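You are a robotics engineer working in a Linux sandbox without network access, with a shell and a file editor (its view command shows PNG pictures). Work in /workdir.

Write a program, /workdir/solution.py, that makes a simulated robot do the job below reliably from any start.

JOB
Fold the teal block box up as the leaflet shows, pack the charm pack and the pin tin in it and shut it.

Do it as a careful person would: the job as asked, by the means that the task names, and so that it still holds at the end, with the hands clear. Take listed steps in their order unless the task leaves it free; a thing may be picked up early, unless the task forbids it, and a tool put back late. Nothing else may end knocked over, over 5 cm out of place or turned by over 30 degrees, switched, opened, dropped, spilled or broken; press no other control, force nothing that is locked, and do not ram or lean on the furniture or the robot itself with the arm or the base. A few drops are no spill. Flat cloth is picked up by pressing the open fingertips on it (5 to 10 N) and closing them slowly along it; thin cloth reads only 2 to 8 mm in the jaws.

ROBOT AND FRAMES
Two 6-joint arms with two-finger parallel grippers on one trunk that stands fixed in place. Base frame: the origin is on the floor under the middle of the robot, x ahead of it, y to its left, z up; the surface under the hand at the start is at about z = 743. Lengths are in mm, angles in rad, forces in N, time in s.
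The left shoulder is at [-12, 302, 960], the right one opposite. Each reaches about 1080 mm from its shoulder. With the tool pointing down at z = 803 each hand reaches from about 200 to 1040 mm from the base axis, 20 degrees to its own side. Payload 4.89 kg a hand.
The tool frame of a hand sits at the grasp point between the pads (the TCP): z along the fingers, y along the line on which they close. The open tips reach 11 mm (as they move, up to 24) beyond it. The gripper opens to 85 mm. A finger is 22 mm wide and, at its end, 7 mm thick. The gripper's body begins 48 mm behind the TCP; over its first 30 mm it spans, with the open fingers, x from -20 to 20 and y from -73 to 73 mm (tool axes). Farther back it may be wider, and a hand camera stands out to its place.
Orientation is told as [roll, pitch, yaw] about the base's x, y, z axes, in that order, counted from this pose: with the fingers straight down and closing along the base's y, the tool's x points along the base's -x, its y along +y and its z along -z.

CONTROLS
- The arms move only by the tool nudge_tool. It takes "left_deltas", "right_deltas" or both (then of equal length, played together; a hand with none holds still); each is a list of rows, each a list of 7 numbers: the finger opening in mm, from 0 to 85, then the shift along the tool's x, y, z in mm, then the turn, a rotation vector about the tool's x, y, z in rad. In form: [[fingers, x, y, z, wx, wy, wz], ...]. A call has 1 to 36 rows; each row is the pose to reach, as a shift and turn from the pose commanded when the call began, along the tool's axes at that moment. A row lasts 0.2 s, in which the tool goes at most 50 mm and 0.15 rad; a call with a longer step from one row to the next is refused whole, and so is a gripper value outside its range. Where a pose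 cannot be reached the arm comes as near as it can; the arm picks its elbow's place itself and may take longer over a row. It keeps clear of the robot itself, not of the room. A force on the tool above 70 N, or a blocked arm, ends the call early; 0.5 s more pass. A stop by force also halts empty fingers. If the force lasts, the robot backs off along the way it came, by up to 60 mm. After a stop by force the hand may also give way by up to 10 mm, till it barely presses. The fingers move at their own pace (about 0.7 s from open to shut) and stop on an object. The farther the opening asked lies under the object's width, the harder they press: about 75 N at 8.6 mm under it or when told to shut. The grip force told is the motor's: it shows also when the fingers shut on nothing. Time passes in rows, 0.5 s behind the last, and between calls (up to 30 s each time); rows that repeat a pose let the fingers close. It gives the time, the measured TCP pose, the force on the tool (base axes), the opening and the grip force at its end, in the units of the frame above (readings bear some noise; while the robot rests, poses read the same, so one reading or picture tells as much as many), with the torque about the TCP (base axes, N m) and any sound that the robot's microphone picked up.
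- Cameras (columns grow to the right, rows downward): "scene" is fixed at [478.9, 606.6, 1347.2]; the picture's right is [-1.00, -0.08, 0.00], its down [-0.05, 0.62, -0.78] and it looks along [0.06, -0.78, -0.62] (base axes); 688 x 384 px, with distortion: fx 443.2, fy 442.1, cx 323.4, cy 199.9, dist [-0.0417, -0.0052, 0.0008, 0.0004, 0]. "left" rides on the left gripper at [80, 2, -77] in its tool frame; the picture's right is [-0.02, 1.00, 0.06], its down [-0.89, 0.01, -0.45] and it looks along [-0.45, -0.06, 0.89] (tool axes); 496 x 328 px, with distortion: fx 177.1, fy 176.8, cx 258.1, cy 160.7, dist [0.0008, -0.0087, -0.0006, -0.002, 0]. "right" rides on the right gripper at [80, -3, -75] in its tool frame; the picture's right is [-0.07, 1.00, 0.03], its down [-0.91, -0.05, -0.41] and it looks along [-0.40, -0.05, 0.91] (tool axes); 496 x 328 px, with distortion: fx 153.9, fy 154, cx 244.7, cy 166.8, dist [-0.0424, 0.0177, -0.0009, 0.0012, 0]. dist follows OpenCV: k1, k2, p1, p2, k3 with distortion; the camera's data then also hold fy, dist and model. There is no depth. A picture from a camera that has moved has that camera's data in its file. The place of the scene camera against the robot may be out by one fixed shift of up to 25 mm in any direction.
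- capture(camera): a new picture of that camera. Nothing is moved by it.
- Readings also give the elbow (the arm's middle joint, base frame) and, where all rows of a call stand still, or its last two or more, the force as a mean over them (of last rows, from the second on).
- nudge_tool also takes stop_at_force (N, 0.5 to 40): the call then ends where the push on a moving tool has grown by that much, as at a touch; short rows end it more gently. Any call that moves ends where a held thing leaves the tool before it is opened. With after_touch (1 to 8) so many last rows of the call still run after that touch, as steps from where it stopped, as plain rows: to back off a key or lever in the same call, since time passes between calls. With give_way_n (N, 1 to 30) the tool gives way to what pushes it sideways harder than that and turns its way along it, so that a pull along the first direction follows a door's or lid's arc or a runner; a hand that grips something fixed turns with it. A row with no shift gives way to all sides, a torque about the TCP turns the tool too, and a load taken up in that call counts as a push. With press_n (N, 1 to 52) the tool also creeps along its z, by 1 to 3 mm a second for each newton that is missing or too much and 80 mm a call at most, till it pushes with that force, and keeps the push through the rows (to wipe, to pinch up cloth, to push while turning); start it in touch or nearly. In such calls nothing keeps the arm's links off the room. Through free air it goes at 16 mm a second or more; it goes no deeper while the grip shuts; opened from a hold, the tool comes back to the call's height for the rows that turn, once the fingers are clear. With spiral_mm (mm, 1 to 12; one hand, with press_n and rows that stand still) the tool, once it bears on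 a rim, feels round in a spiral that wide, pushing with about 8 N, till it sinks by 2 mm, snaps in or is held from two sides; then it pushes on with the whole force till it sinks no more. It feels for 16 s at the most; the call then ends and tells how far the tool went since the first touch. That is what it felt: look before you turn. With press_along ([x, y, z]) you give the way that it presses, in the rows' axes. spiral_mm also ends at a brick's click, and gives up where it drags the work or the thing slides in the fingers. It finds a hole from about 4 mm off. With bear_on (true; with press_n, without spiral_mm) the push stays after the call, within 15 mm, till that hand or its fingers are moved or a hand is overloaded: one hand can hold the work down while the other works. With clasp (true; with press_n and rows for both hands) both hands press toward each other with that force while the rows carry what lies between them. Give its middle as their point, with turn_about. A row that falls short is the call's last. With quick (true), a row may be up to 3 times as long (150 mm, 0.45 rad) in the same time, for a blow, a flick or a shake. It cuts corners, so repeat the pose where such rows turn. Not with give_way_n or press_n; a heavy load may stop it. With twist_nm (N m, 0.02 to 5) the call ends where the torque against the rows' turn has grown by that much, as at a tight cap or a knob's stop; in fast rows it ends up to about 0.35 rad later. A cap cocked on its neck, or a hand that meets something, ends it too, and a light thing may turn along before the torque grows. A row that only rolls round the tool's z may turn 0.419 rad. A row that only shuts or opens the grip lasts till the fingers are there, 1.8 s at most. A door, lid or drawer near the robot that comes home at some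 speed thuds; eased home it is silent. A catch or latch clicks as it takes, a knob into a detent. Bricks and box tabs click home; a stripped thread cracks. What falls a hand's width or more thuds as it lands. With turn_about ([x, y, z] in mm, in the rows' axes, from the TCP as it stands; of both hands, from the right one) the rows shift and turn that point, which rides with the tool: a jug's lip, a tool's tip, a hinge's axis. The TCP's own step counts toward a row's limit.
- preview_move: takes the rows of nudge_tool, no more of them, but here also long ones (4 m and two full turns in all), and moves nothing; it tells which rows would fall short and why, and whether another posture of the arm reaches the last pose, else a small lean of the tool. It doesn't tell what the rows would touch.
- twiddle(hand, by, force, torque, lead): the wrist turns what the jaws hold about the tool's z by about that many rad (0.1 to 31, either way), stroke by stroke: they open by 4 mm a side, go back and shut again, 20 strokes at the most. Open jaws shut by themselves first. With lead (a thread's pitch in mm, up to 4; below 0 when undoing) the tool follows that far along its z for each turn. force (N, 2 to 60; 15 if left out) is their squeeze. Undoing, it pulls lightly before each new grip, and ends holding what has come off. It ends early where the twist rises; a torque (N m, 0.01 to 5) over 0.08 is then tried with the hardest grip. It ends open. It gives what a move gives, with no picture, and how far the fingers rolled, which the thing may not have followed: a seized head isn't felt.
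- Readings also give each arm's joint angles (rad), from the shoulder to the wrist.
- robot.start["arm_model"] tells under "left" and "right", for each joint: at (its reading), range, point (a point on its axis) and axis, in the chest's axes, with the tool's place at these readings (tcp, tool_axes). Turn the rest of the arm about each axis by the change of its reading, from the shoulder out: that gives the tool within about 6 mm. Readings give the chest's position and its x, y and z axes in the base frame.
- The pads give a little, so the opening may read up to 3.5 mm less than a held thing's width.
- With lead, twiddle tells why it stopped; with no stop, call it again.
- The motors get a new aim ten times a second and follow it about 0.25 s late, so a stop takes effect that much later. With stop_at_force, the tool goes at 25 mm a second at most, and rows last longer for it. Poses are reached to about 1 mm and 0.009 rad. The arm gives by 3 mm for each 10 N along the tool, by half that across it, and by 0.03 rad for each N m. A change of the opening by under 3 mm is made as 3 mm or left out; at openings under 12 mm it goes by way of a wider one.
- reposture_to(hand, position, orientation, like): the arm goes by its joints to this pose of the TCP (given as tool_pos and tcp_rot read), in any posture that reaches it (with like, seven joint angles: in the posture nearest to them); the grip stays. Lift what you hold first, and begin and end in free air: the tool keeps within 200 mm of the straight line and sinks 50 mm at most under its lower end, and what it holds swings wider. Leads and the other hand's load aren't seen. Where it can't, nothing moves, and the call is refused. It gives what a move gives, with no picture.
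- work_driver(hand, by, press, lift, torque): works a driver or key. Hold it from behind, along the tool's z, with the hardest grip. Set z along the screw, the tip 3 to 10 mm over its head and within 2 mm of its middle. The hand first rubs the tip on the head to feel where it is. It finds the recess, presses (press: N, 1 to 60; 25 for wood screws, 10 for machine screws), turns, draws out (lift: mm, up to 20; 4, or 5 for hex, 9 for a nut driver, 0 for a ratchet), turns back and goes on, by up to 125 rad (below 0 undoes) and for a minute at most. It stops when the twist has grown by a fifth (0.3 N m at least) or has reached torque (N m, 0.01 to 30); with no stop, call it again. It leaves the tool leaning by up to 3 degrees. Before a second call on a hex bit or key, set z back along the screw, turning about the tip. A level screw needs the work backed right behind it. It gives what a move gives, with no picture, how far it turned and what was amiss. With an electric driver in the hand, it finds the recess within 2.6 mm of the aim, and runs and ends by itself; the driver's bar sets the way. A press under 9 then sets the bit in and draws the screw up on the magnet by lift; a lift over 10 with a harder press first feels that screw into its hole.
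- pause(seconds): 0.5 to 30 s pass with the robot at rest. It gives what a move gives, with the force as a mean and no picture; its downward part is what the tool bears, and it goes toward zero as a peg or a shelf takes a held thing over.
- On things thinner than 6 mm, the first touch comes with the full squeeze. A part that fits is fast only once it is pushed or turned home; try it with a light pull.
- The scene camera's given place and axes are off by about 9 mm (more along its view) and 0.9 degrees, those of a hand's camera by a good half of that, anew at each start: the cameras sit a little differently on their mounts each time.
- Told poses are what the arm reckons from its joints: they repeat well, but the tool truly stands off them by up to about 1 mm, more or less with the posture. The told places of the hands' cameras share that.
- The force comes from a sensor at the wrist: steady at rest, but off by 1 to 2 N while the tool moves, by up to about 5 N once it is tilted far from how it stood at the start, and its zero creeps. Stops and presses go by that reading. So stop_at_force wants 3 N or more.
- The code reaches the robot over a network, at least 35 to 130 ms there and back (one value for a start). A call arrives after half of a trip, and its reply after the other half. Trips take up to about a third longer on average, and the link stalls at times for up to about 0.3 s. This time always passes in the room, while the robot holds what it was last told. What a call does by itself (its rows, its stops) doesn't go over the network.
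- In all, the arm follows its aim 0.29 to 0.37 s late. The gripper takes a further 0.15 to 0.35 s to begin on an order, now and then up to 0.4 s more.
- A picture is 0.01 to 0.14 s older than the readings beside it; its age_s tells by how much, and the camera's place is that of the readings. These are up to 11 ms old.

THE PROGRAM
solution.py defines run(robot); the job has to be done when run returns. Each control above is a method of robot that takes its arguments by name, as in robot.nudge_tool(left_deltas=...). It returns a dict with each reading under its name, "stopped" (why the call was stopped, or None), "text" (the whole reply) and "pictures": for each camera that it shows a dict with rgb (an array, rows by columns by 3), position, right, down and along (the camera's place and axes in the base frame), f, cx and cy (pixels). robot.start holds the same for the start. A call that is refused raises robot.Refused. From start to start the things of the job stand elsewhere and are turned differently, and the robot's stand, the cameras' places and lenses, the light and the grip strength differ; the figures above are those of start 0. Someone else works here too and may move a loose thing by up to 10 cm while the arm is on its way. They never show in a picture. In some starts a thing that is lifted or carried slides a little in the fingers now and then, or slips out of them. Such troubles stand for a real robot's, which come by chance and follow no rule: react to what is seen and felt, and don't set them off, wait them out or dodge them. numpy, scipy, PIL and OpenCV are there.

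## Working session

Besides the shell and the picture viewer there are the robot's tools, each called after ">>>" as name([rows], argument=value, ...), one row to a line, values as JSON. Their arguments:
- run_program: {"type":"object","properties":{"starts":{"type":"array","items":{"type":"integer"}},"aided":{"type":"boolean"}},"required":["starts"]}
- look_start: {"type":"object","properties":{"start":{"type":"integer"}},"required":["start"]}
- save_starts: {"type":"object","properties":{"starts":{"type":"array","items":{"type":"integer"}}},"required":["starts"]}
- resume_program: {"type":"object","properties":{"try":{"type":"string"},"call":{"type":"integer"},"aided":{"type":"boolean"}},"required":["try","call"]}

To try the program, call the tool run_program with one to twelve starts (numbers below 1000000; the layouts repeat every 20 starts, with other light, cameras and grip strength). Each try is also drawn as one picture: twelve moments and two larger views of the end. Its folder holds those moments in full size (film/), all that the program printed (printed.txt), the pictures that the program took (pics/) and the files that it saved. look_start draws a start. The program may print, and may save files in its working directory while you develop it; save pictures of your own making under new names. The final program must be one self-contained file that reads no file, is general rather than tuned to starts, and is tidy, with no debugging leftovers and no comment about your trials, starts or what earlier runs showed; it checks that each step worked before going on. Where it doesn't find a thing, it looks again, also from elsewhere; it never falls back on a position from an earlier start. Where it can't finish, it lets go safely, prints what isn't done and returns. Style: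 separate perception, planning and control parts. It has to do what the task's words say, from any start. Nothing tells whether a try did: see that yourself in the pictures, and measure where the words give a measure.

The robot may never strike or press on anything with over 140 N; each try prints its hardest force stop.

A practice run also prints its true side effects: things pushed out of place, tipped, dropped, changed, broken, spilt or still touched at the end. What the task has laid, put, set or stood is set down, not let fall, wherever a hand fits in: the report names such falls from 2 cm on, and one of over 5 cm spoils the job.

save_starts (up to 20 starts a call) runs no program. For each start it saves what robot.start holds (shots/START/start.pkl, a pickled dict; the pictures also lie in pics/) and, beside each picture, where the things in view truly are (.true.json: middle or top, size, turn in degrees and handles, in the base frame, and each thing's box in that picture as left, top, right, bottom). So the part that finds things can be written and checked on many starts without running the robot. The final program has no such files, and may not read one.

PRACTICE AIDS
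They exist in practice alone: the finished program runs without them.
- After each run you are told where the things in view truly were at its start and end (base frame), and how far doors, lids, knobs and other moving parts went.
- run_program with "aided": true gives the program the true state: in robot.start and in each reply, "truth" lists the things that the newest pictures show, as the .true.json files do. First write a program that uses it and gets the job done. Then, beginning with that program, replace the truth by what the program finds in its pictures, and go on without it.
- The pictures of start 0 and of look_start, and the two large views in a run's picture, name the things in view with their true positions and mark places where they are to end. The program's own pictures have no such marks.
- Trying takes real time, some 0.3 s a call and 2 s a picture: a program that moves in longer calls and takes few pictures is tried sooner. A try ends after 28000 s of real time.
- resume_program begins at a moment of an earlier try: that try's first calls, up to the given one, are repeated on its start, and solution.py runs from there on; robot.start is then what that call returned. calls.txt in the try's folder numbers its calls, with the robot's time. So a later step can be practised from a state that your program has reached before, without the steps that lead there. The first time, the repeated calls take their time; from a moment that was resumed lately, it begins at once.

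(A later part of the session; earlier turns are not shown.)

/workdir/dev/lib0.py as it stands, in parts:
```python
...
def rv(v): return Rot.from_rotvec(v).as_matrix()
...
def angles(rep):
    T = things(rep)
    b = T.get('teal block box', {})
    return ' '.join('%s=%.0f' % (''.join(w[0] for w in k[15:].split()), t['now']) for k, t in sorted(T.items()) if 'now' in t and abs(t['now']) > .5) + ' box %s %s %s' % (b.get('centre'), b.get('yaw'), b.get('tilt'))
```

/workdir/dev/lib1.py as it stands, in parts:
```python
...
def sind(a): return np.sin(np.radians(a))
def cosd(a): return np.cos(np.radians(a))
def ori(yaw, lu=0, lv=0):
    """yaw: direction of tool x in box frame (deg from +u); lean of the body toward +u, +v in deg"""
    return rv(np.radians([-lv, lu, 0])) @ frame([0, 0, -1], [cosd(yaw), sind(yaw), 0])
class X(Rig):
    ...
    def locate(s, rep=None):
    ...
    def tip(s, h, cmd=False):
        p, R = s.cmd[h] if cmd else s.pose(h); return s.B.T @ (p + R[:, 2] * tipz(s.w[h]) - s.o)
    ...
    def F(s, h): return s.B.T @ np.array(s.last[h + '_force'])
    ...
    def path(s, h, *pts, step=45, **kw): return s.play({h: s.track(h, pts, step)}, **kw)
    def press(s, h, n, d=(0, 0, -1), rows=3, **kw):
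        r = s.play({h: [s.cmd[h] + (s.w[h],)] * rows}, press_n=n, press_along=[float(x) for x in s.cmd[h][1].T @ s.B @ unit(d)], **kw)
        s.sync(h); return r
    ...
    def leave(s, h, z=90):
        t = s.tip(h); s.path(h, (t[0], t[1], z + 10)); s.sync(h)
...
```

```bash
cd /workdir
cat > dev/e19.py <<'EOF'
def run(robot):
    g = X(robot)
    def rep(tag, h): print(tag, g.tip(h), g.F(h), ' '.join(a for a in angles(g.last).split(' ') if a[:2] not in ('fw', 'iw', 'ls', 'rs', 'rl', 'rb') and 'fe' not in a), g.last.get('heard', ''))
    g.leave('right')
    RF = ori(-90, 0, -30)
    g.path('right', dict(p=(20, -20, 95), R=RF), (20, -5, 14)); g.press('right', 35, bear_on=True)
    h = 'left'
    def G(a, up=0):
        Q = rv([np.radians(a * .92), 0, 0]); R = ori(90, 0, 45)
        return dict(p=np.array([-77, 86.5 + 53.1 * cosd(a), 1.5 + 53.1 * sind(a)]) + Q @ (np.array([0, 55, 17]) - R[:, 2] * up), R=Q @ R)
    g.path(h, dict(G(0, 70), w=30), G(0), dict(G(0), w=0))
    g.path(h, *[G(a) for a in range(6, 49, 6)]); rep('lift', h)
    g.path(h, *[G(a) for a in range(54, 99, 6)]); rep('lift', h)
    g.path(h, *[G(a) for a in (90, 82, 74, 66, 58, 52)], dict(G(52), w=30), G(52, 60)); rep('rest', h)
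    g.leave('right')
    robot.capture(camera='right'); robot.capture(camera='left')
    g.path(h, (-60, 130, 290), dict(p=(0, 300, 270), R=ori(180, 0, 35), w=0)); g.locate()
    RF = ori(-90, 0, -25)
    def CI(v, z): return np.array([0, v, z]) + RF[:, 0] * 11
    g.path('right', dict(p=CI(-100, 90), R=RF), CI(-100, 46), CI(-88, 46))
    def K(a, lean, z=24):
        R = ori(180, 0, lean); c = np.array([0, 86.5 + 53 * cosd(a), 1.5 + 53 * sind(a)]) + np.array([0, cosd(lean), -sind(lean)]) * 14
        return dict(p=c + R[:, 2] * max(10, 53 * sind(a) - 26), R=R)
    g.path(h, (0, 300, 60), (0, 200, 22), K(38, 35)); rep('under', h)
    g.path(h, K(50, 30), K(65, 20), step=8); rep('wall', h)
    g.path(h, K(80, 12), K(93, 5), step=8); rep('wall', h)
    for l in (-10, -20, -28):
        g.path(h, K(93, l + 5), K(93, l)); rep('lean %d' % l, h)
    robot.capture(camera='right')
    g.path('right', CI(-100, 46), step=3); rep('Foff', h)
    robot.capture(camera='right'); robot.capture(camera='scene'); g.last = robot.pause(seconds=.5)
EOF
cat dev/lib0.py dev/lib1.py dev/e19.py > solution.py
```

```text
(no output)
```

>>> resume_program(try="018_start2", call=121, aided=true)

```text
start 2: the program ran to its end; ended at 277 s after 23 calls; force stops 2, the hardest at 84 N; side effects: none; picture: runs/025_start2/film.png
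truly, at the start (base frame, mm): teal block box middle [627.0, 39.0, 746.0], turned 6.0 degrees; charm pack middle [602.0, -243.0, 754.0], turned -57.0 degrees; teal block box inside top [627.0, 41.0, 748.0], turned 6.0 degrees; pin tin middle [761.0, -264.0, 756.0], turned 27.0 degrees; teal block box left back ear middle [507.0, 139.0, 746.0], turned to 0.0 degrees (shut 90.0, open 0.0); teal block box back wall middle [614.0, 152.0, 746.0], turned to -0.0 degrees (shut 90.0, open 0.0); teal block box left side middle [520.0, 27.0, 746.0], turned to -0.0 degrees (shut 90.0, open 0.0); teal block box left lid wing middle [505.0, 252.0, 746.0], turned to 0.0 degrees (shut 90.0, open 0.0); teal block box lid middle [602.0, 259.0, 746.0], turned to 0.0 degrees (shut 90.0, open 0.0); purple-edged project board middle [629.0, 41.0, 740.0], turned -85.0 degrees; teal block box right back ear middle [722.0, 163.0, 746.0], turned to 0.0 degrees (shut 90.0, open 0.0); teal block box right lid wing middle [699.0, 274.0, 746.0], turned to 0.0 degrees (shut 90.0, open 0.0); teal block box right side middle [735.0, 52.0, 746.0], turned to -0.0 degrees (shut 90.0, open 0.0); teal block box left front ear middle [532.0, -84.0, 746.0], turned to -0.0 degrees (shut 90.0, open 0.0); teal block box lid flap middle [591.0, 362.0, 746.0], turned to 0.0 degrees (shut 90.0, open 0.0); teal block box front wall middle [640.0, -73.0, 746.0], turned to -0.0 degrees (shut 90.0, open 0.0)
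truly, at the end (base frame, mm): teal block box middle [632.0, -10.0, 746.0], turned 6.0 degrees; charm pack middle [603.0, -243.0, 754.0], turned -57.0 degrees; teal block box inside top [632.0, -9.0, 748.0], turned 6.0 degrees; pin tin middle [762.0, -264.0, 756.0], turned 27.0 degrees; teal block box wall top middle [640.0, -93.0, 800.0], turned to 72.7 degrees (shut 90.0, open 0.0); teal block box back wall middle [620.0, 102.0, 749.0], turned to 6.5 degrees (shut 90.0, open 0.0); teal block box front wall middle [641.0, -97.0, 773.0], turned to 89.7 degrees (shut 90.0, open 0.0); teal block box left back ear middle [571.0, 68.0, 773.0], turned to 87.6 degrees (shut 90.0, open 0.0); teal block box inner wall middle [640.0, -90.0, 775.0], turned to 106.2 degrees (shut 90.0, open 0.0); teal block box right back ear middle [676.0, 79.0, 773.0], turned to 87.8 degrees (shut 90.0, open 0.0); teal block box left front ear middle [588.0, -99.0, 773.0], turned to 89.8 degrees (shut 90.0, open 0.0); purple-edged project board middle [631.0, 41.0, 740.0], turned -85.0 degrees; teal block box lid middle [610.0, 209.0, 764.0], turned to 1.9 degrees (shut 90.0, open 0.0); teal block box left side middle [550.0, -19.0, 773.0], turned to 88.4 degrees (shut 90.0, open 0.0); teal block box right side middle [714.0, -2.0, 773.0], turned to 88.4 degrees (shut 90.0, open 0.0); teal block box left lid wing middle [532.0, 201.0, 785.0], turned to 88.4 degrees (shut 90.0, open 0.0)
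truly, parts that move: teal block box left back ear turns from 90 (shut) to 0 (open) degrees: 0 at the start, 0 to 87.7 on the way, 87.6 at the end; teal block box back wall turns from 90 (shut) to 0 (open) degrees: -0 at the start, -0.1 to 40.9 on the way, 6.5 at the end; teal block box left side turns from 90 (shut) to 0 (open) degrees: -0 at the start, -0 to 89.1 on the way, 88.4 at the end; teal block box left lid wing turns from 90 (shut) to 0 (open) degrees: 0 at the start, 0 to 91.9 on the way, 88.4 at the end; teal block box lid turns from 90 (shut) to 0 (open) degrees: 0 at the start, 0 to 19 on the way, 1.9 at the end; teal block box right back ear turns from 90 (shut) to 0 (open) degrees: 0 at the start, 0 to 87.8 on the way, 87.8 at the end; teal block box right lid wing turns from 90 (shut) to 0 (open) degrees: 0 at the start, 0 to 92.1 on the way, 92 at the end; teal block box right side turns from 90 (shut) to 0 (open) degrees: -0 at the start, -0 to 89 on the way, 88.4 at the end
lift [-79.  155.7  86.9] [-2.2 14.  -9.8] bw=25 lbe=79 llw=90 l=19 lf=92 box [624.0, 1.0, 751.0] 5.0 3 
STOP stopped in row 2 (right hand): the force on the tool passed its limit at 70
lift [-77.4 148.   89.6] [-0.6  1.  -1.7] bw=41 lbe=85 llw=89 l=6 lf=92 box [625.0, 0.0, 747.0] 5.0 0 
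rest [-76.6 140.5 155.8] [ 1.1  0.1 -0.1] bw=16 lbe=88 llw=88 l=3 lf=92 box [629.0, -7.0, 746.0] 6.0 0 
STOP stopped in row 9 (left hand): the force on the tool passed its limit at 84 
under [  3.8 275.9  49.1] [2.6 0.1 1.2] bw=7 lbe=88 llw=88 l=2 lf=92 wt=73 box [632.0, -10.0, 756.0] 6.0 6 
wall [  0.7 114.9  25.4] [ 1.4  0.7 -0.3] bw=6 lbe=88 llw=88 l=2 wt=73 box [632.0, -10.0, 746.0] 6.0 0 
wall [ 0.1 96.  27.1] [0.6 0.3 0.6] bw=6 lbe=88 llw=88 l=2 wt=73 box [632.0, -10.0, 746.0] 6.0 0 
lean -10 [  0.8 102.6  32. ] [ 0.6 -0.3  0.1] bw=6 lbe=88 llw=88 l=2 wt=73 box [632.0, -10.0, 746.0] 6.0 0 
lean -20 [  1.2 106.8  35.3] [-0.1  0.7 -0.2] bw=6 lbe=88 llw=88 l=2 wt=73 box [632.0, -10.0, 746.0] 6.0 0 
lean -28 [  0.4 109.2  38.1] [ 0.2  0.7 -0.5] bw=6 lbe=88 llw=88 l=2 wt=73 box [632.0, -10.0, 746.0] 6.0 0 
Foff [  0.3 109.5  38.3] [-0.1  0.5 -0.2] bw=6 lbe=88 llw=88 l=2 lf=91 wt=73 box [632.0, -10.0, 746.0] 6.0 0
```

```bash
cd /workdir
cat > dev/e20.py <<'EOF'
def run(robot):
    g = X(robot)
    def rep(tag, h): print(tag, g.tip(h)[1:], g.F(h)[1:], ' '.join(a for a in angles(g.last).split(' ') if a[:2] not in ('fw', 'iw', 'ls', 'rs', 'rl', 'rb') and 'fe' not in a), g.last.get('heard', ''))
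    g.leave('right'); h = 'left'
    g.path('right', dict(p=(0, -20, 95), R=ori(-90, 0, -30)), (0, -10, 14)); g.press('right', 30, bear_on=True)
    for sg in (-1, 1): g.path(h, dict(p=(sg * 35, 115, 90), R=ori(90, 0, 15)), (sg * 35, 115, 30), (sg * 40, 85, 30), (sg * 55, 65, 30), (sg * 40, 85, 30), (sg * 35, 110, 30), (sg * 35, 110, 90), step=15)
    def G(a): return dict(p=(0, 86.5 + 214 * cosd(a) - 18 * sind(a) + 2 * cosd(a) ** 8, 1.5 + 214 * sind(a) + 18 * cosd(a)), R=ori(180, 0, -a))
    g.path(h, dict(p=(0, 302.5, 80), R=ori(180), w=30), (0, 302.5, 19.5), dict(p=(0, 302.5, 19.5), w=0))
    g.path(h, G(10), G(20), G(30), G(40)); rep('lift', h)
    g.path(h, dict(G(40), w=40)); t = g.tip(h); g.path(h, t + (0, -12, 15)); rep('rest', h)
    R = ori(90, 0, 30)
    def T(b, l, s=36):
        a = b + l; n = np.array([0, sind(a), -cosd(a)]); return np.array([0, 86.5 + 53.1 * cosd(b) + s * cosd(a), 1.5 + 53.1 * sind(b) + s * sind(a)]) + n * (1.5 + 11 * abs(n @ R[:, 0]))
    g.path(h, dict(p=(0, 335, 170), R=R, w=0), (0, 330, 8), (0, 300, 8), (0, 230, 25), (0, 160, 45), T(65, 22, 15), step=25); rep('65', h)
    g.path(h, T(80, 20, 15), T(94, 18, 15), step=8); rep('94', h)
    g.path(h, T(65, 20, 15), (0, 170, 50), (0, 280, 70), step=15); rep('rest', h)
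    g.leave('right'); robot.capture(camera='right')
    RF = ori(-90, 0, -25)
    def CI(v, z): return np.array([0, v, z]) + RF[:, 0] * 11
    def CF(v, z): return np.array([0, v, z]) - RF[:, 0] * 11
    g.path('right', dict(p=CI(-100, 100), R=RF)); g.locate(); g.path('right', CI(-100, 46), CI(-88, 46))
    g.path(h, (0, 190, 70), T(50, 18), T(65, 20), T(80, 22), step=12); rep('80', h)
    for l in (28, 45, 60, 72):
        g.path(h, T(91, l - 6), T(91, l), step=4); rep('l%d' % l, h)
    robot.capture(camera='right')
    g.path('right', CI(-100, 46), CI(-100, 75), step=5); rep('off', h)
    g.path(h, T(91, 78), step=2); rep('l78', h)
    g.path('right', CI(-84, 70), CI(-68, 70), step=3); rep('tuck', 'right')
    g.path(h, T(91, 88), step=2); rep('l88', h)
    g.path('right', CI(-90, 72), CI(-90, 120), CF(-62, 110)); rep('over', 'right')
    for z in (58, 50):
        g.path('right', CF(-62, z), step=8); rep('press', 'right')
    g.path(h, (0, 80, 110)); rep('Boff', h)
    g.path('right', CF(-62, 120), CF(-120, 150))
    robot.capture(camera='right'); g.last = robot.pause(seconds=5); rep('later', 'right')
EOF
cat dev/lib0.py dev/lib1.py dev/e20.py > solution.py
```

```text
(no output)
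```

>>> resume_program(try="018_start2", call=121, aided=true)

```text
start 2: the program ran to its end; ended at 317 s after 33 calls; force stops 1, the hardest at 86 N; side effects: none; picture: runs/026_start2/film.png
truly, at the start (base frame, mm): teal block box middle [627.0, 39.0, 746.0], turned 6.0 degrees; charm pack middle [602.0, -243.0, 754.0], turned -57.0 degrees; teal block box inside top [627.0, 41.0, 748.0], turned 6.0 degrees; pin tin middle [761.0, -264.0, 756.0], turned 27.0 degrees; teal block box left back ear middle [507.0, 139.0, 746.0], turned to 0.0 degrees (shut 90.0, open 0.0); teal block box back wall middle [614.0, 152.0, 746.0], turned to -0.0 degrees (shut 90.0, open 0.0); teal block box left side middle [520.0, 27.0, 746.0], turned to -0.0 degrees (shut 90.0, open 0.0); teal block box left lid wing middle [505.0, 252.0, 746.0], turned to 0.0 degrees (shut 90.0, open 0.0); teal block box lid middle [602.0, 259.0, 746.0], turned to 0.0 degrees (shut 90.0, open 0.0); purple-edged project board middle [629.0, 41.0, 740.0], turned -85.0 degrees; teal block box right back ear middle [722.0, 163.0, 746.0], turned to 0.0 degrees (shut 90.0, open 0.0); teal block box right lid wing middle [699.0, 274.0, 746.0], turned to 0.0 degrees (shut 90.0, open 0.0); teal block box right side middle [735.0, 52.0, 746.0], turned to -0.0 degrees (shut 90.0, open 0.0); teal block box left front ear middle [532.0, -84.0, 746.0], turned to -0.0 degrees (shut 90.0, open 0.0); teal block box lid flap middle [591.0, 362.0, 746.0], turned to 0.0 degrees (shut 90.0, open 0.0); teal block box front wall middle [640.0, -73.0, 746.0], turned to -0.0 degrees (shut 90.0, open 0.0)
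truly, at the end (base frame, mm): teal block box middle [628.0, -28.0, 746.0], turned 4.0 degrees; charm pack middle [603.0, -243.0, 754.0], turned -57.0 degrees; teal block box inside top [628.0, -27.0, 748.0], turned 4.0 degrees; pin tin middle [762.0, -264.0, 756.0], turned 27.0 degrees; teal block box left back ear middle [569.0, 52.0, 773.0], turned to 87.8 degrees (shut 90.0, open 0.0); teal block box right back ear middle [674.0, 58.0, 773.0], turned to 91.1 degrees (shut 90.0, open 0.0); teal block box wall top middle [634.0, -112.0, 799.0], turned to 86.4 degrees (shut 90.0, open 0.0); teal block box back wall middle [620.0, 85.0, 748.0], turned to 3.2 degrees (shut 90.0, open 0.0); purple-edged project board middle [631.0, 41.0, 740.0], turned -85.0 degrees; teal block box front wall middle [634.0, -115.0, 773.0], turned to 89.5 degrees (shut 90.0, open 0.0); teal block box inner wall middle [633.0, -108.0, 773.0], turned to 92.8 degrees (shut 90.0, open 0.0); teal block box left side middle [546.0, -34.0, 773.0], turned to 89.1 degrees (shut 90.0, open 0.0); teal block box right side middle [709.0, -22.0, 773.0], turned to 89.0 degrees (shut 90.0, open 0.0); teal block box lid middle [612.0, 192.0, 752.0], turned to -1.2 degrees (shut 90.0, open 0.0); teal block box left lid wing middle [536.0, 190.0, 773.0], turned to 91.8 degrees (shut 90.0, open 0.0); teal block box right lid wing middle [688.0, 200.0, 773.0], turned to 92.0 degrees (shut 90.0, open 0.0)
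truly, parts that move: teal block box left back ear turns from 90 (shut) to 0 (open) degrees: 0 at the start, 0 to 88.2 on the way, 87.8 at the end; teal block box back wall turns from 90 (shut) to 0 (open) degrees: -0 at the start, -0.1 to 28.1 on the way, 3.2 at the end; teal block box left side turns from 90 (shut) to 0 (open) degrees: -0 at the start, -0 to 89.1 on the way, 89.1 at the end; teal block box left lid wing turns from 90 (shut) to 0 (open) degrees: 0 at the start, 0 to 91.9 on the way, 91.8 at the end; teal block box lid turns from 90 (shut) to 0 (open) degrees: 0 at the start, -1.6 to 15.6 on the way, -1.2 at the end; teal block box right back ear turns from 90 (shut) to 0 (open) degrees: 0 at the start, 0 to 91.5 on the way, 91.1 at the end; teal block box right lid wing turns from 90 (shut) to 0 (open) degrees: 0 at the start, 0 to 92.1 on the way, 92 at the end; teal block box right side turns from 90 (shut) to 0 (open) degrees: -0 at the start, -0 to 89 on the way, 89 at the end
lift [240.  153.1] [ 1.8 -1.6] bw=28 lbe=88 llw=92 l=16 lf=86 box [625.0, 4.0, 746.0] 4.0 0 
rest [227.8 167.1] [ 0.5 -1.1] bw=4 lbe=88 llw=92 l=-1 lf=89 box [625.0, 4.0, 746.0] 4.0 0 
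STOP stopped in row 26 (right hand): the force on the tool passed its limit at 8
65 [294.8  14.3] [-0.2  0.9] bw=3 lbe=88 llw=92 l=-2 lf=98 box [628.0, -29.0, 746.0] 4.0 0 
94 [86.1 71.8] [-0.1  0.7] bw=3 lbe=88 llw=92 l=-1 lf=92 box [628.0, -30.0, 746.0] 4.0 0 
rest [281.   70.7] [0.1 0.6] bw=3 lbe=88 llw=92 l=-1 lf=92 box [628.0, -30.0, 746.0] 4.0 0 
80 [98.4 91.4] [-0.1  0.8] bw=3 lbe=88 llw=92 l=-1 lf=92 wt=86 box [628.0, -28.0, 746.0] 4.0 0 
l28 [75.2 90.1] [0.3 0.4] bw=3 lbe=88 llw=92 l=-1 lf=92 wt=86 box [628.0, -28.0, 746.0] 4.0 0 
l45 [63.4 83.6] [0.6 0.9] bw=3 lbe=88 llw=92 l=-1 lf=92 wt=86 box [628.0, -28.0, 746.0] 4.0 0 
l60 [55.7 74.4] [0.2 0.8] bw=3 lbe=88 llw=92 l=-1 lf=92 wt=86 box [628.0, -28.0, 746.0] 4.0 0 
l72 [53.  69.8] [-0.3  0.5] bw=3 lbe=88 llw=92 l=-1 lf=92 wt=86 box [628.0, -28.0, 746.0] 4.0 0 
off [53.  69.7] [-0.5  0.5] bw=3 lbe=88 llw=92 l=-1 lf=92 wt=86 box [628.0, -28.0, 746.0] 4.0 0 
l78 [52.  67.6] [-0.3  1.4] bw=3 lbe=88 llw=92 l=-1 lf=92 wt=86 box [628.0, -28.0, 746.0] 4.0 0 
tuck [-77.6  65.4] [ 0.  -1.1] bw=3 lbe=88 llw=92 l=-1 lf=92 wt=86 box [628.0, -28.0, 746.0] 4.0 0 
l88 [50.4 62.9] [0.2 0.6] bw=3 lbe=88 llw=92 l=-1 lf=92 wt=86 box [628.0, -28.0, 746.0] 4.0 0 
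over [-51.2 114.9] [-0.4 -0.7] bw=3 lbe=88 llw=92 l=-1 lf=92 wt=86 box [628.0, -28.0, 746.0] 4.0 0 
press [-51.   62.2] [ 0.  -0.8] bw=3 lbe=88 llw=92 l=-1 lf=92 wt=86 box [628.0, -28.0, 746.0] 4.0 0 
press [-51.   54.7] [-0.1 -1. ] bw=3 lbe=88 llw=92 l=-1 lf=92 wt=86 box [628.0, -28.0, 746.0] 4.0 0 
Boff [ 81.4 111. ] [-0.5  0.4] bw=3 lbe=88 llw=92 l=-1 lf=92 wt=86 box [628.0, -28.0, 746.0] 4.0 0 
later [-109.4  154.2] [ 0.9 -1.5] bw=3 lbe=88 llw=92 l=-1 lf=92 wt=86 box [628.0, -28.0, 746.0] 4.0 0
```

```bash
cd /workdir && ls dev runs && cat dev/lib0.py dev/lib1.py
```

```text
dev:
e1.py
e10.py
e11.py
e12.py
e13.py
e14.py
e15.py
e16.py
e17.py
e18.py
e19.py
e2.py
e20.py
e3.py
e4.py
e5.py
e6.py
e7.py
e8.py
e9.py
lib0.py
lib1.py
m1.png
m2.png
m3.png
m4.png
montage.py
tab.py
truth.py
vis0.py

runs:
002_start9
003_start2
004_start2
005_start14
006_start2
007_start2
008_start2
009_start2
010_start2
011_start2
012_start2
013_start17
013_start21
013_start22
013_start32
013_start38
014_start21
014_start22
014_start38
015_start22
015_start38
016_start2
017_start2
018_start2
019_start2
020_start2
021_start2
022_start2
023_start2
024_start2
025_start2
026_start2
import numpy as np, cv2, pickle
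from scipy.spatial.transform import Rotation as Rot
np.set_printoptions(suppress=True, precision=1, linewidth=200)
R0 = np.diag([-1., 1., -1.])
def unit(v):
    v = np.asarray(v, float); return v / np.linalg.norm(v)
def rpy2R(r): return Rot.from_euler('xyz', r).as_matrix() @ R0
def R2rpy(R): return Rot.from_matrix(R @ R0.T).as_euler('xyz')
def rv(v): return Rot.from_rotvec(v).as_matrix()
def logR(R): return Rot.from_matrix(R).as_rotvec()
def frame(z, x):
    z = unit(z); x = np.asarray(x, float); x = unit(x - z * (x @ z)); return np.c_[x, np.cross(z, x), z]
class Rig:
    def __init__(s, robot):
        s.r = robot; s.last = robot.start; s.cmd = {}; s.w = {}
        for h in ('left', 'right'):
            s.sync(h); s.w[h] = min(85, s.last[h + '_width'])
    def pose(s, h): return np.array(s.last[h + '_tool_pos'], float), rpy2R(s.last[h + '_tcp_rot'])
    def sync(s, h): s.cmd[h] = s.pose(h)
    def play(s, tracks, **kw):
        n = max(len(t) for t in tracks.values())
        tracks = {h: t + [t[-1]] * (n - len(t)) for h, t in tracks.items()}
        for i in range(0, n, 36):
            a = {}
            for h, t in tracks.items():
                p0, Rr = s.cmd[h]
                a[h + '_deltas'] = [[float(w)] + list(map(float, Rr.T @ (p - p0))) + list(map(float, logR(Rr.T @ R))) for p, R, w in t[i:i + 36]]
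            s.last = s.r.nudge_tool(**a, **kw)
            for h, t in tracks.items():
                p, R, w = t[i:i + 36][-1]; s.cmd[h] = (p, R); s.w[h] = w
                if s.last['stopped']: s.sync(h)
            if s.last['stopped']:
                print('STOP', s.last['stopped'][:75]); break
        return s.last
    def line(s, a, b, step=45, turn=.14):
        (p0, Ra), (p1, Rb, w) = a, b
        d = logR(Ra.T @ Rb)
        n = max(1, int(np.ceil(max(np.linalg.norm(p1 - p0) / step, np.linalg.norm(d) / turn))))
        return [(p0 + (p1 - p0) * k / n, Ra @ rv(d * k / n), w) for k in range(1, n + 1)]
    def go(s, h, p=None, R=None, w=None, step=45, **kw):
        p = s.cmd[h][0] if p is None else np.asarray(p, float); R = s.cmd[h][1] if R is None else R; w = s.w[h] if w is None else w
        return s.play({h: s.line(s.cmd[h], (p, R, w), step)}, **kw)
def cam_in_tool(st, h):
    c = st['pictures'][h]; p = np.array(st[h + '_tool_pos']); R = rpy2R(st[h + '_tcp_rot'])
    return R.T @ (c['position'] - p), R.T @ np.c_[c['right'], c['down'], c['along']]
def look_pose(ct, pos, along, down):
    z = unit(along); y = np.asarray(down, float); y = unit(y - z * (y @ z)); C = np.c_[np.cross(y, z), y, z]
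    R = Rot.from_matrix(C @ ct[1].T).as_matrix()
    return np.asarray(pos, float) - R @ ct[0], R
PARTS = {'': (0, 0), 'back wall': (0, 113.2), 'front wall': (0, -113.2), 'inner wall': (0, -172.4), 'left back ear': (-108, 112.6), 'left front ear': (-108, -112.6),
         'right back ear': (108, 112.6), 'right front ear': (108, -112.6), 'left lid wing': (-97.7, 224.7), 'right lid wing': (97.7, 224.7), 'left side': (-108.3, 0), 'right side': (108.3, 0),
         'lid': (0, 221.3), 'lid flap': (0, 324.5), 'wall top': (0, -143.1)}
def things(rep):
    t = rep.get('truth') or []
    if isinstance(t, dict):
        out = {}
        for v in t.values():
            for x in (v['things'] if isinstance(v, dict) else v if isinstance(v, list) else []): out[x['name']] = x
        return out
    return {x['name']: x for x in t}
def true_box(rep):
    T = things(rep); A = []; B = []
    for n, uv in PARTS.items():
        k = ('teal block box ' + n).strip()
        if k in T: A.append(uv); B.append(T[k]['centre'][:2])
    A = np.array(A, float); B = np.array(B); a = A - A.mean(0); b = B - B.mean(0)
    th = np.arctan2((a[:, 0] * b[:, 1] - a[:, 1] * b[:, 0]).sum(), (a * b).sum())
    R = rv([0, 0, th]); o = B.mean(0) - R[:2, :2] @ A.mean(0)
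    return np.r_[o, T['teal block box']['foot_top_z'][0]], R
def angles(rep):
    T = things(rep)
    b = T.get('teal block box', {})
    return ' '.join('%s=%.0f' % (''.join(w[0] for w in k[15:].split()), t['now']) for k, t in sorted(T.items()) if 'now' in t and abs(t['now']) > .5) + ' box %s %s %s' % (b.get('centre'), b.get('yaw'), b.get('tilt'))
def tipz(w): return np.sqrt(57.5 ** 2 - (w / 2 - 5.7) ** 2) - 33
def sind(a): return np.sin(np.radians(a))
def cosd(a): return np.cos(np.radians(a))
def ori(yaw, lu=0, lv=0):
    """yaw: direction of tool x in box frame (deg from +u); lean of the body toward +u, +v in deg"""
    return rv(np.radians([-lv, lu, 0])) @ frame([0, 0, -1], [cosd(yaw), sind(yaw), 0])
class X(Rig):
    def __init__(s, robot, dz=-.7):
        super().__init__(robot); s.dz = dz; s.T = {}; s.locate(robot.start)
    def locate(s, rep=None):
        T = things(rep or s.last); A = []; Bm = []
        piv = {'back wall': (0, 86.5), 'front wall': (0, -86.5), 'left side': (-81.5, 0), 'right side': (81.5, 0)}
        if abs(T.get('teal block box back wall', {}).get('now', 9)) < 1: piv['lid'] = (0, 139.6)
        for n, uv in piv.items():
            if 'teal block box ' + n in T: A.append(uv); Bm.append(T['teal block box ' + n]['pivot'][:2])
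        b = T['teal block box']; A.append((0, 0)); Bm.append(b['centre'][:2])
        A = np.array(A, float); Bm = np.array(Bm); a = A - A.mean(0); c = Bm - Bm.mean(0)
        th = np.arctan2((a[:, 0] * c[:, 1] - a[:, 1] * c[:, 0]).sum(), (a * c).sum())
        s.B = rv([0, 0, th]); s.o = np.r_[Bm.mean(0) - s.B[:2, :2] @ A.mean(0), b['foot_top_z'][0] + s.dz]
    def P(s, tip, R, w): return (s.o + s.B @ (np.array(tip, float) - R[:, 2] * tipz(w)), s.B @ R, w)
    def tip(s, h, cmd=False):
        p, R = s.cmd[h] if cmd else s.pose(h); return s.B.T @ (p + R[:, 2] * tipz(s.w[h]) - s.o)
    def rot(s, h): return s.B.T @ s.cmd[h][1]
    def F(s, h): return s.B.T @ np.array(s.last[h + '_force'])
    def track(s, h, pts, step=45):
        cur = s.cmd[h]; R = s.rot(h); w = s.w[h]; out = []
        for q in pts:
            st = step
            if isinstance(q, dict): R = q.get('R', R); w = q.get('w', w); st = q.get('step', step); q = q['p']
            t = s.P(q, R, w); out += s.line(cur, t, st); cur = t[:2]
        return out
    def path(s, h, *pts, step=45, **kw): return s.play({h: s.track(h, pts, step)}, **kw)
    def press(s, h, n, d=(0, 0, -1), rows=3, **kw):
        r = s.play({h: [s.cmd[h] + (s.w[h],)] * rows}, press_n=n, press_along=[float(x) for x in s.cmd[h][1].T @ s.B @ unit(d)], **kw)
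        s.sync(h); return r
    def hold(s, h, u, v, R, n=35):
        t = s.tip(h); low = 11 * abs(R[2, 0]) + 7 * abs(R[2, 1])
        s.path(h, dict(p=(t[0], t[1], max(t[2], 90))), dict(p=(u, v, 90), R=R, w=0), (u, v, 5 + low)); s.press(h, n, bear_on=True)
    def rep(s, tag, h): 
        print(tag, s.tip(h), 'F', s.F(h), angles(s.last), [l for l in s.last['text'].split('\n') if 'click' in l or 'sound' in l] or '')
    def leave(s, h, z=90):
        t = s.tip(h); s.path(h, (t[0], t[1], z + 10)); s.sync(h)
    def fold(s, h, H, n, L, R, amax, off=6):
        H = np.r_[H, 0.]; n = np.r_[n, 0.]; Z = np.array([0, 0, 1.])
        Q = lambda d, z: H + n * (d + off) + Z * z
        t = s.tip(h)
        s.path(h, (t[0], t[1], max(90, t[2])), dict(p=Q(L + 6, 90), R=R, w=0), Q(L + 6, 4))
        s.path(h, Q(L + 6, -3), step=1, stop_at_force=3)
        z0 = max(s.tip(h)[2], -1.5); r = L - 5
        for k in range(4):
            s.path(h, Q(r, z0 - .7), step=4)
            f = s.F(h) @ n
            if f > 10: break
            r -= min(4, (13 - f) * .5)
        s.rep('push %d' % k, h)
        s.path(h, *[Q(r * cosd(a), z0 - .7 + r * sind(a)) for a in (10, 25, 45)]); s.rep('lift', h)
        def P(a, r=L - 9): return Q(r * cosd(a) + 1.5 * sind(a), z0 + 1.5 + r * sind(a) - 1.5 * cosd(a))
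        s.path(h, Q(L + 10, 35), Q(L + 6, 3), Q(L + 6, 3), dict(p=Q(L - 2, 4), step=12), dict(p=Q(L - 9, 14), step=12), dict(p=Q(L - 24, 26), step=12), dict(p=P(90), step=12),
               *[P(a) for a in np.linspace(100, amax, 9)], P(amax)); s.rep('max', h)
        s.path(h, *[P(a, L - 13) for a in np.linspace(amax - 15, 90, 5)], Q(30, 35), Q(30, 90)); s.rep('rest', h)
```

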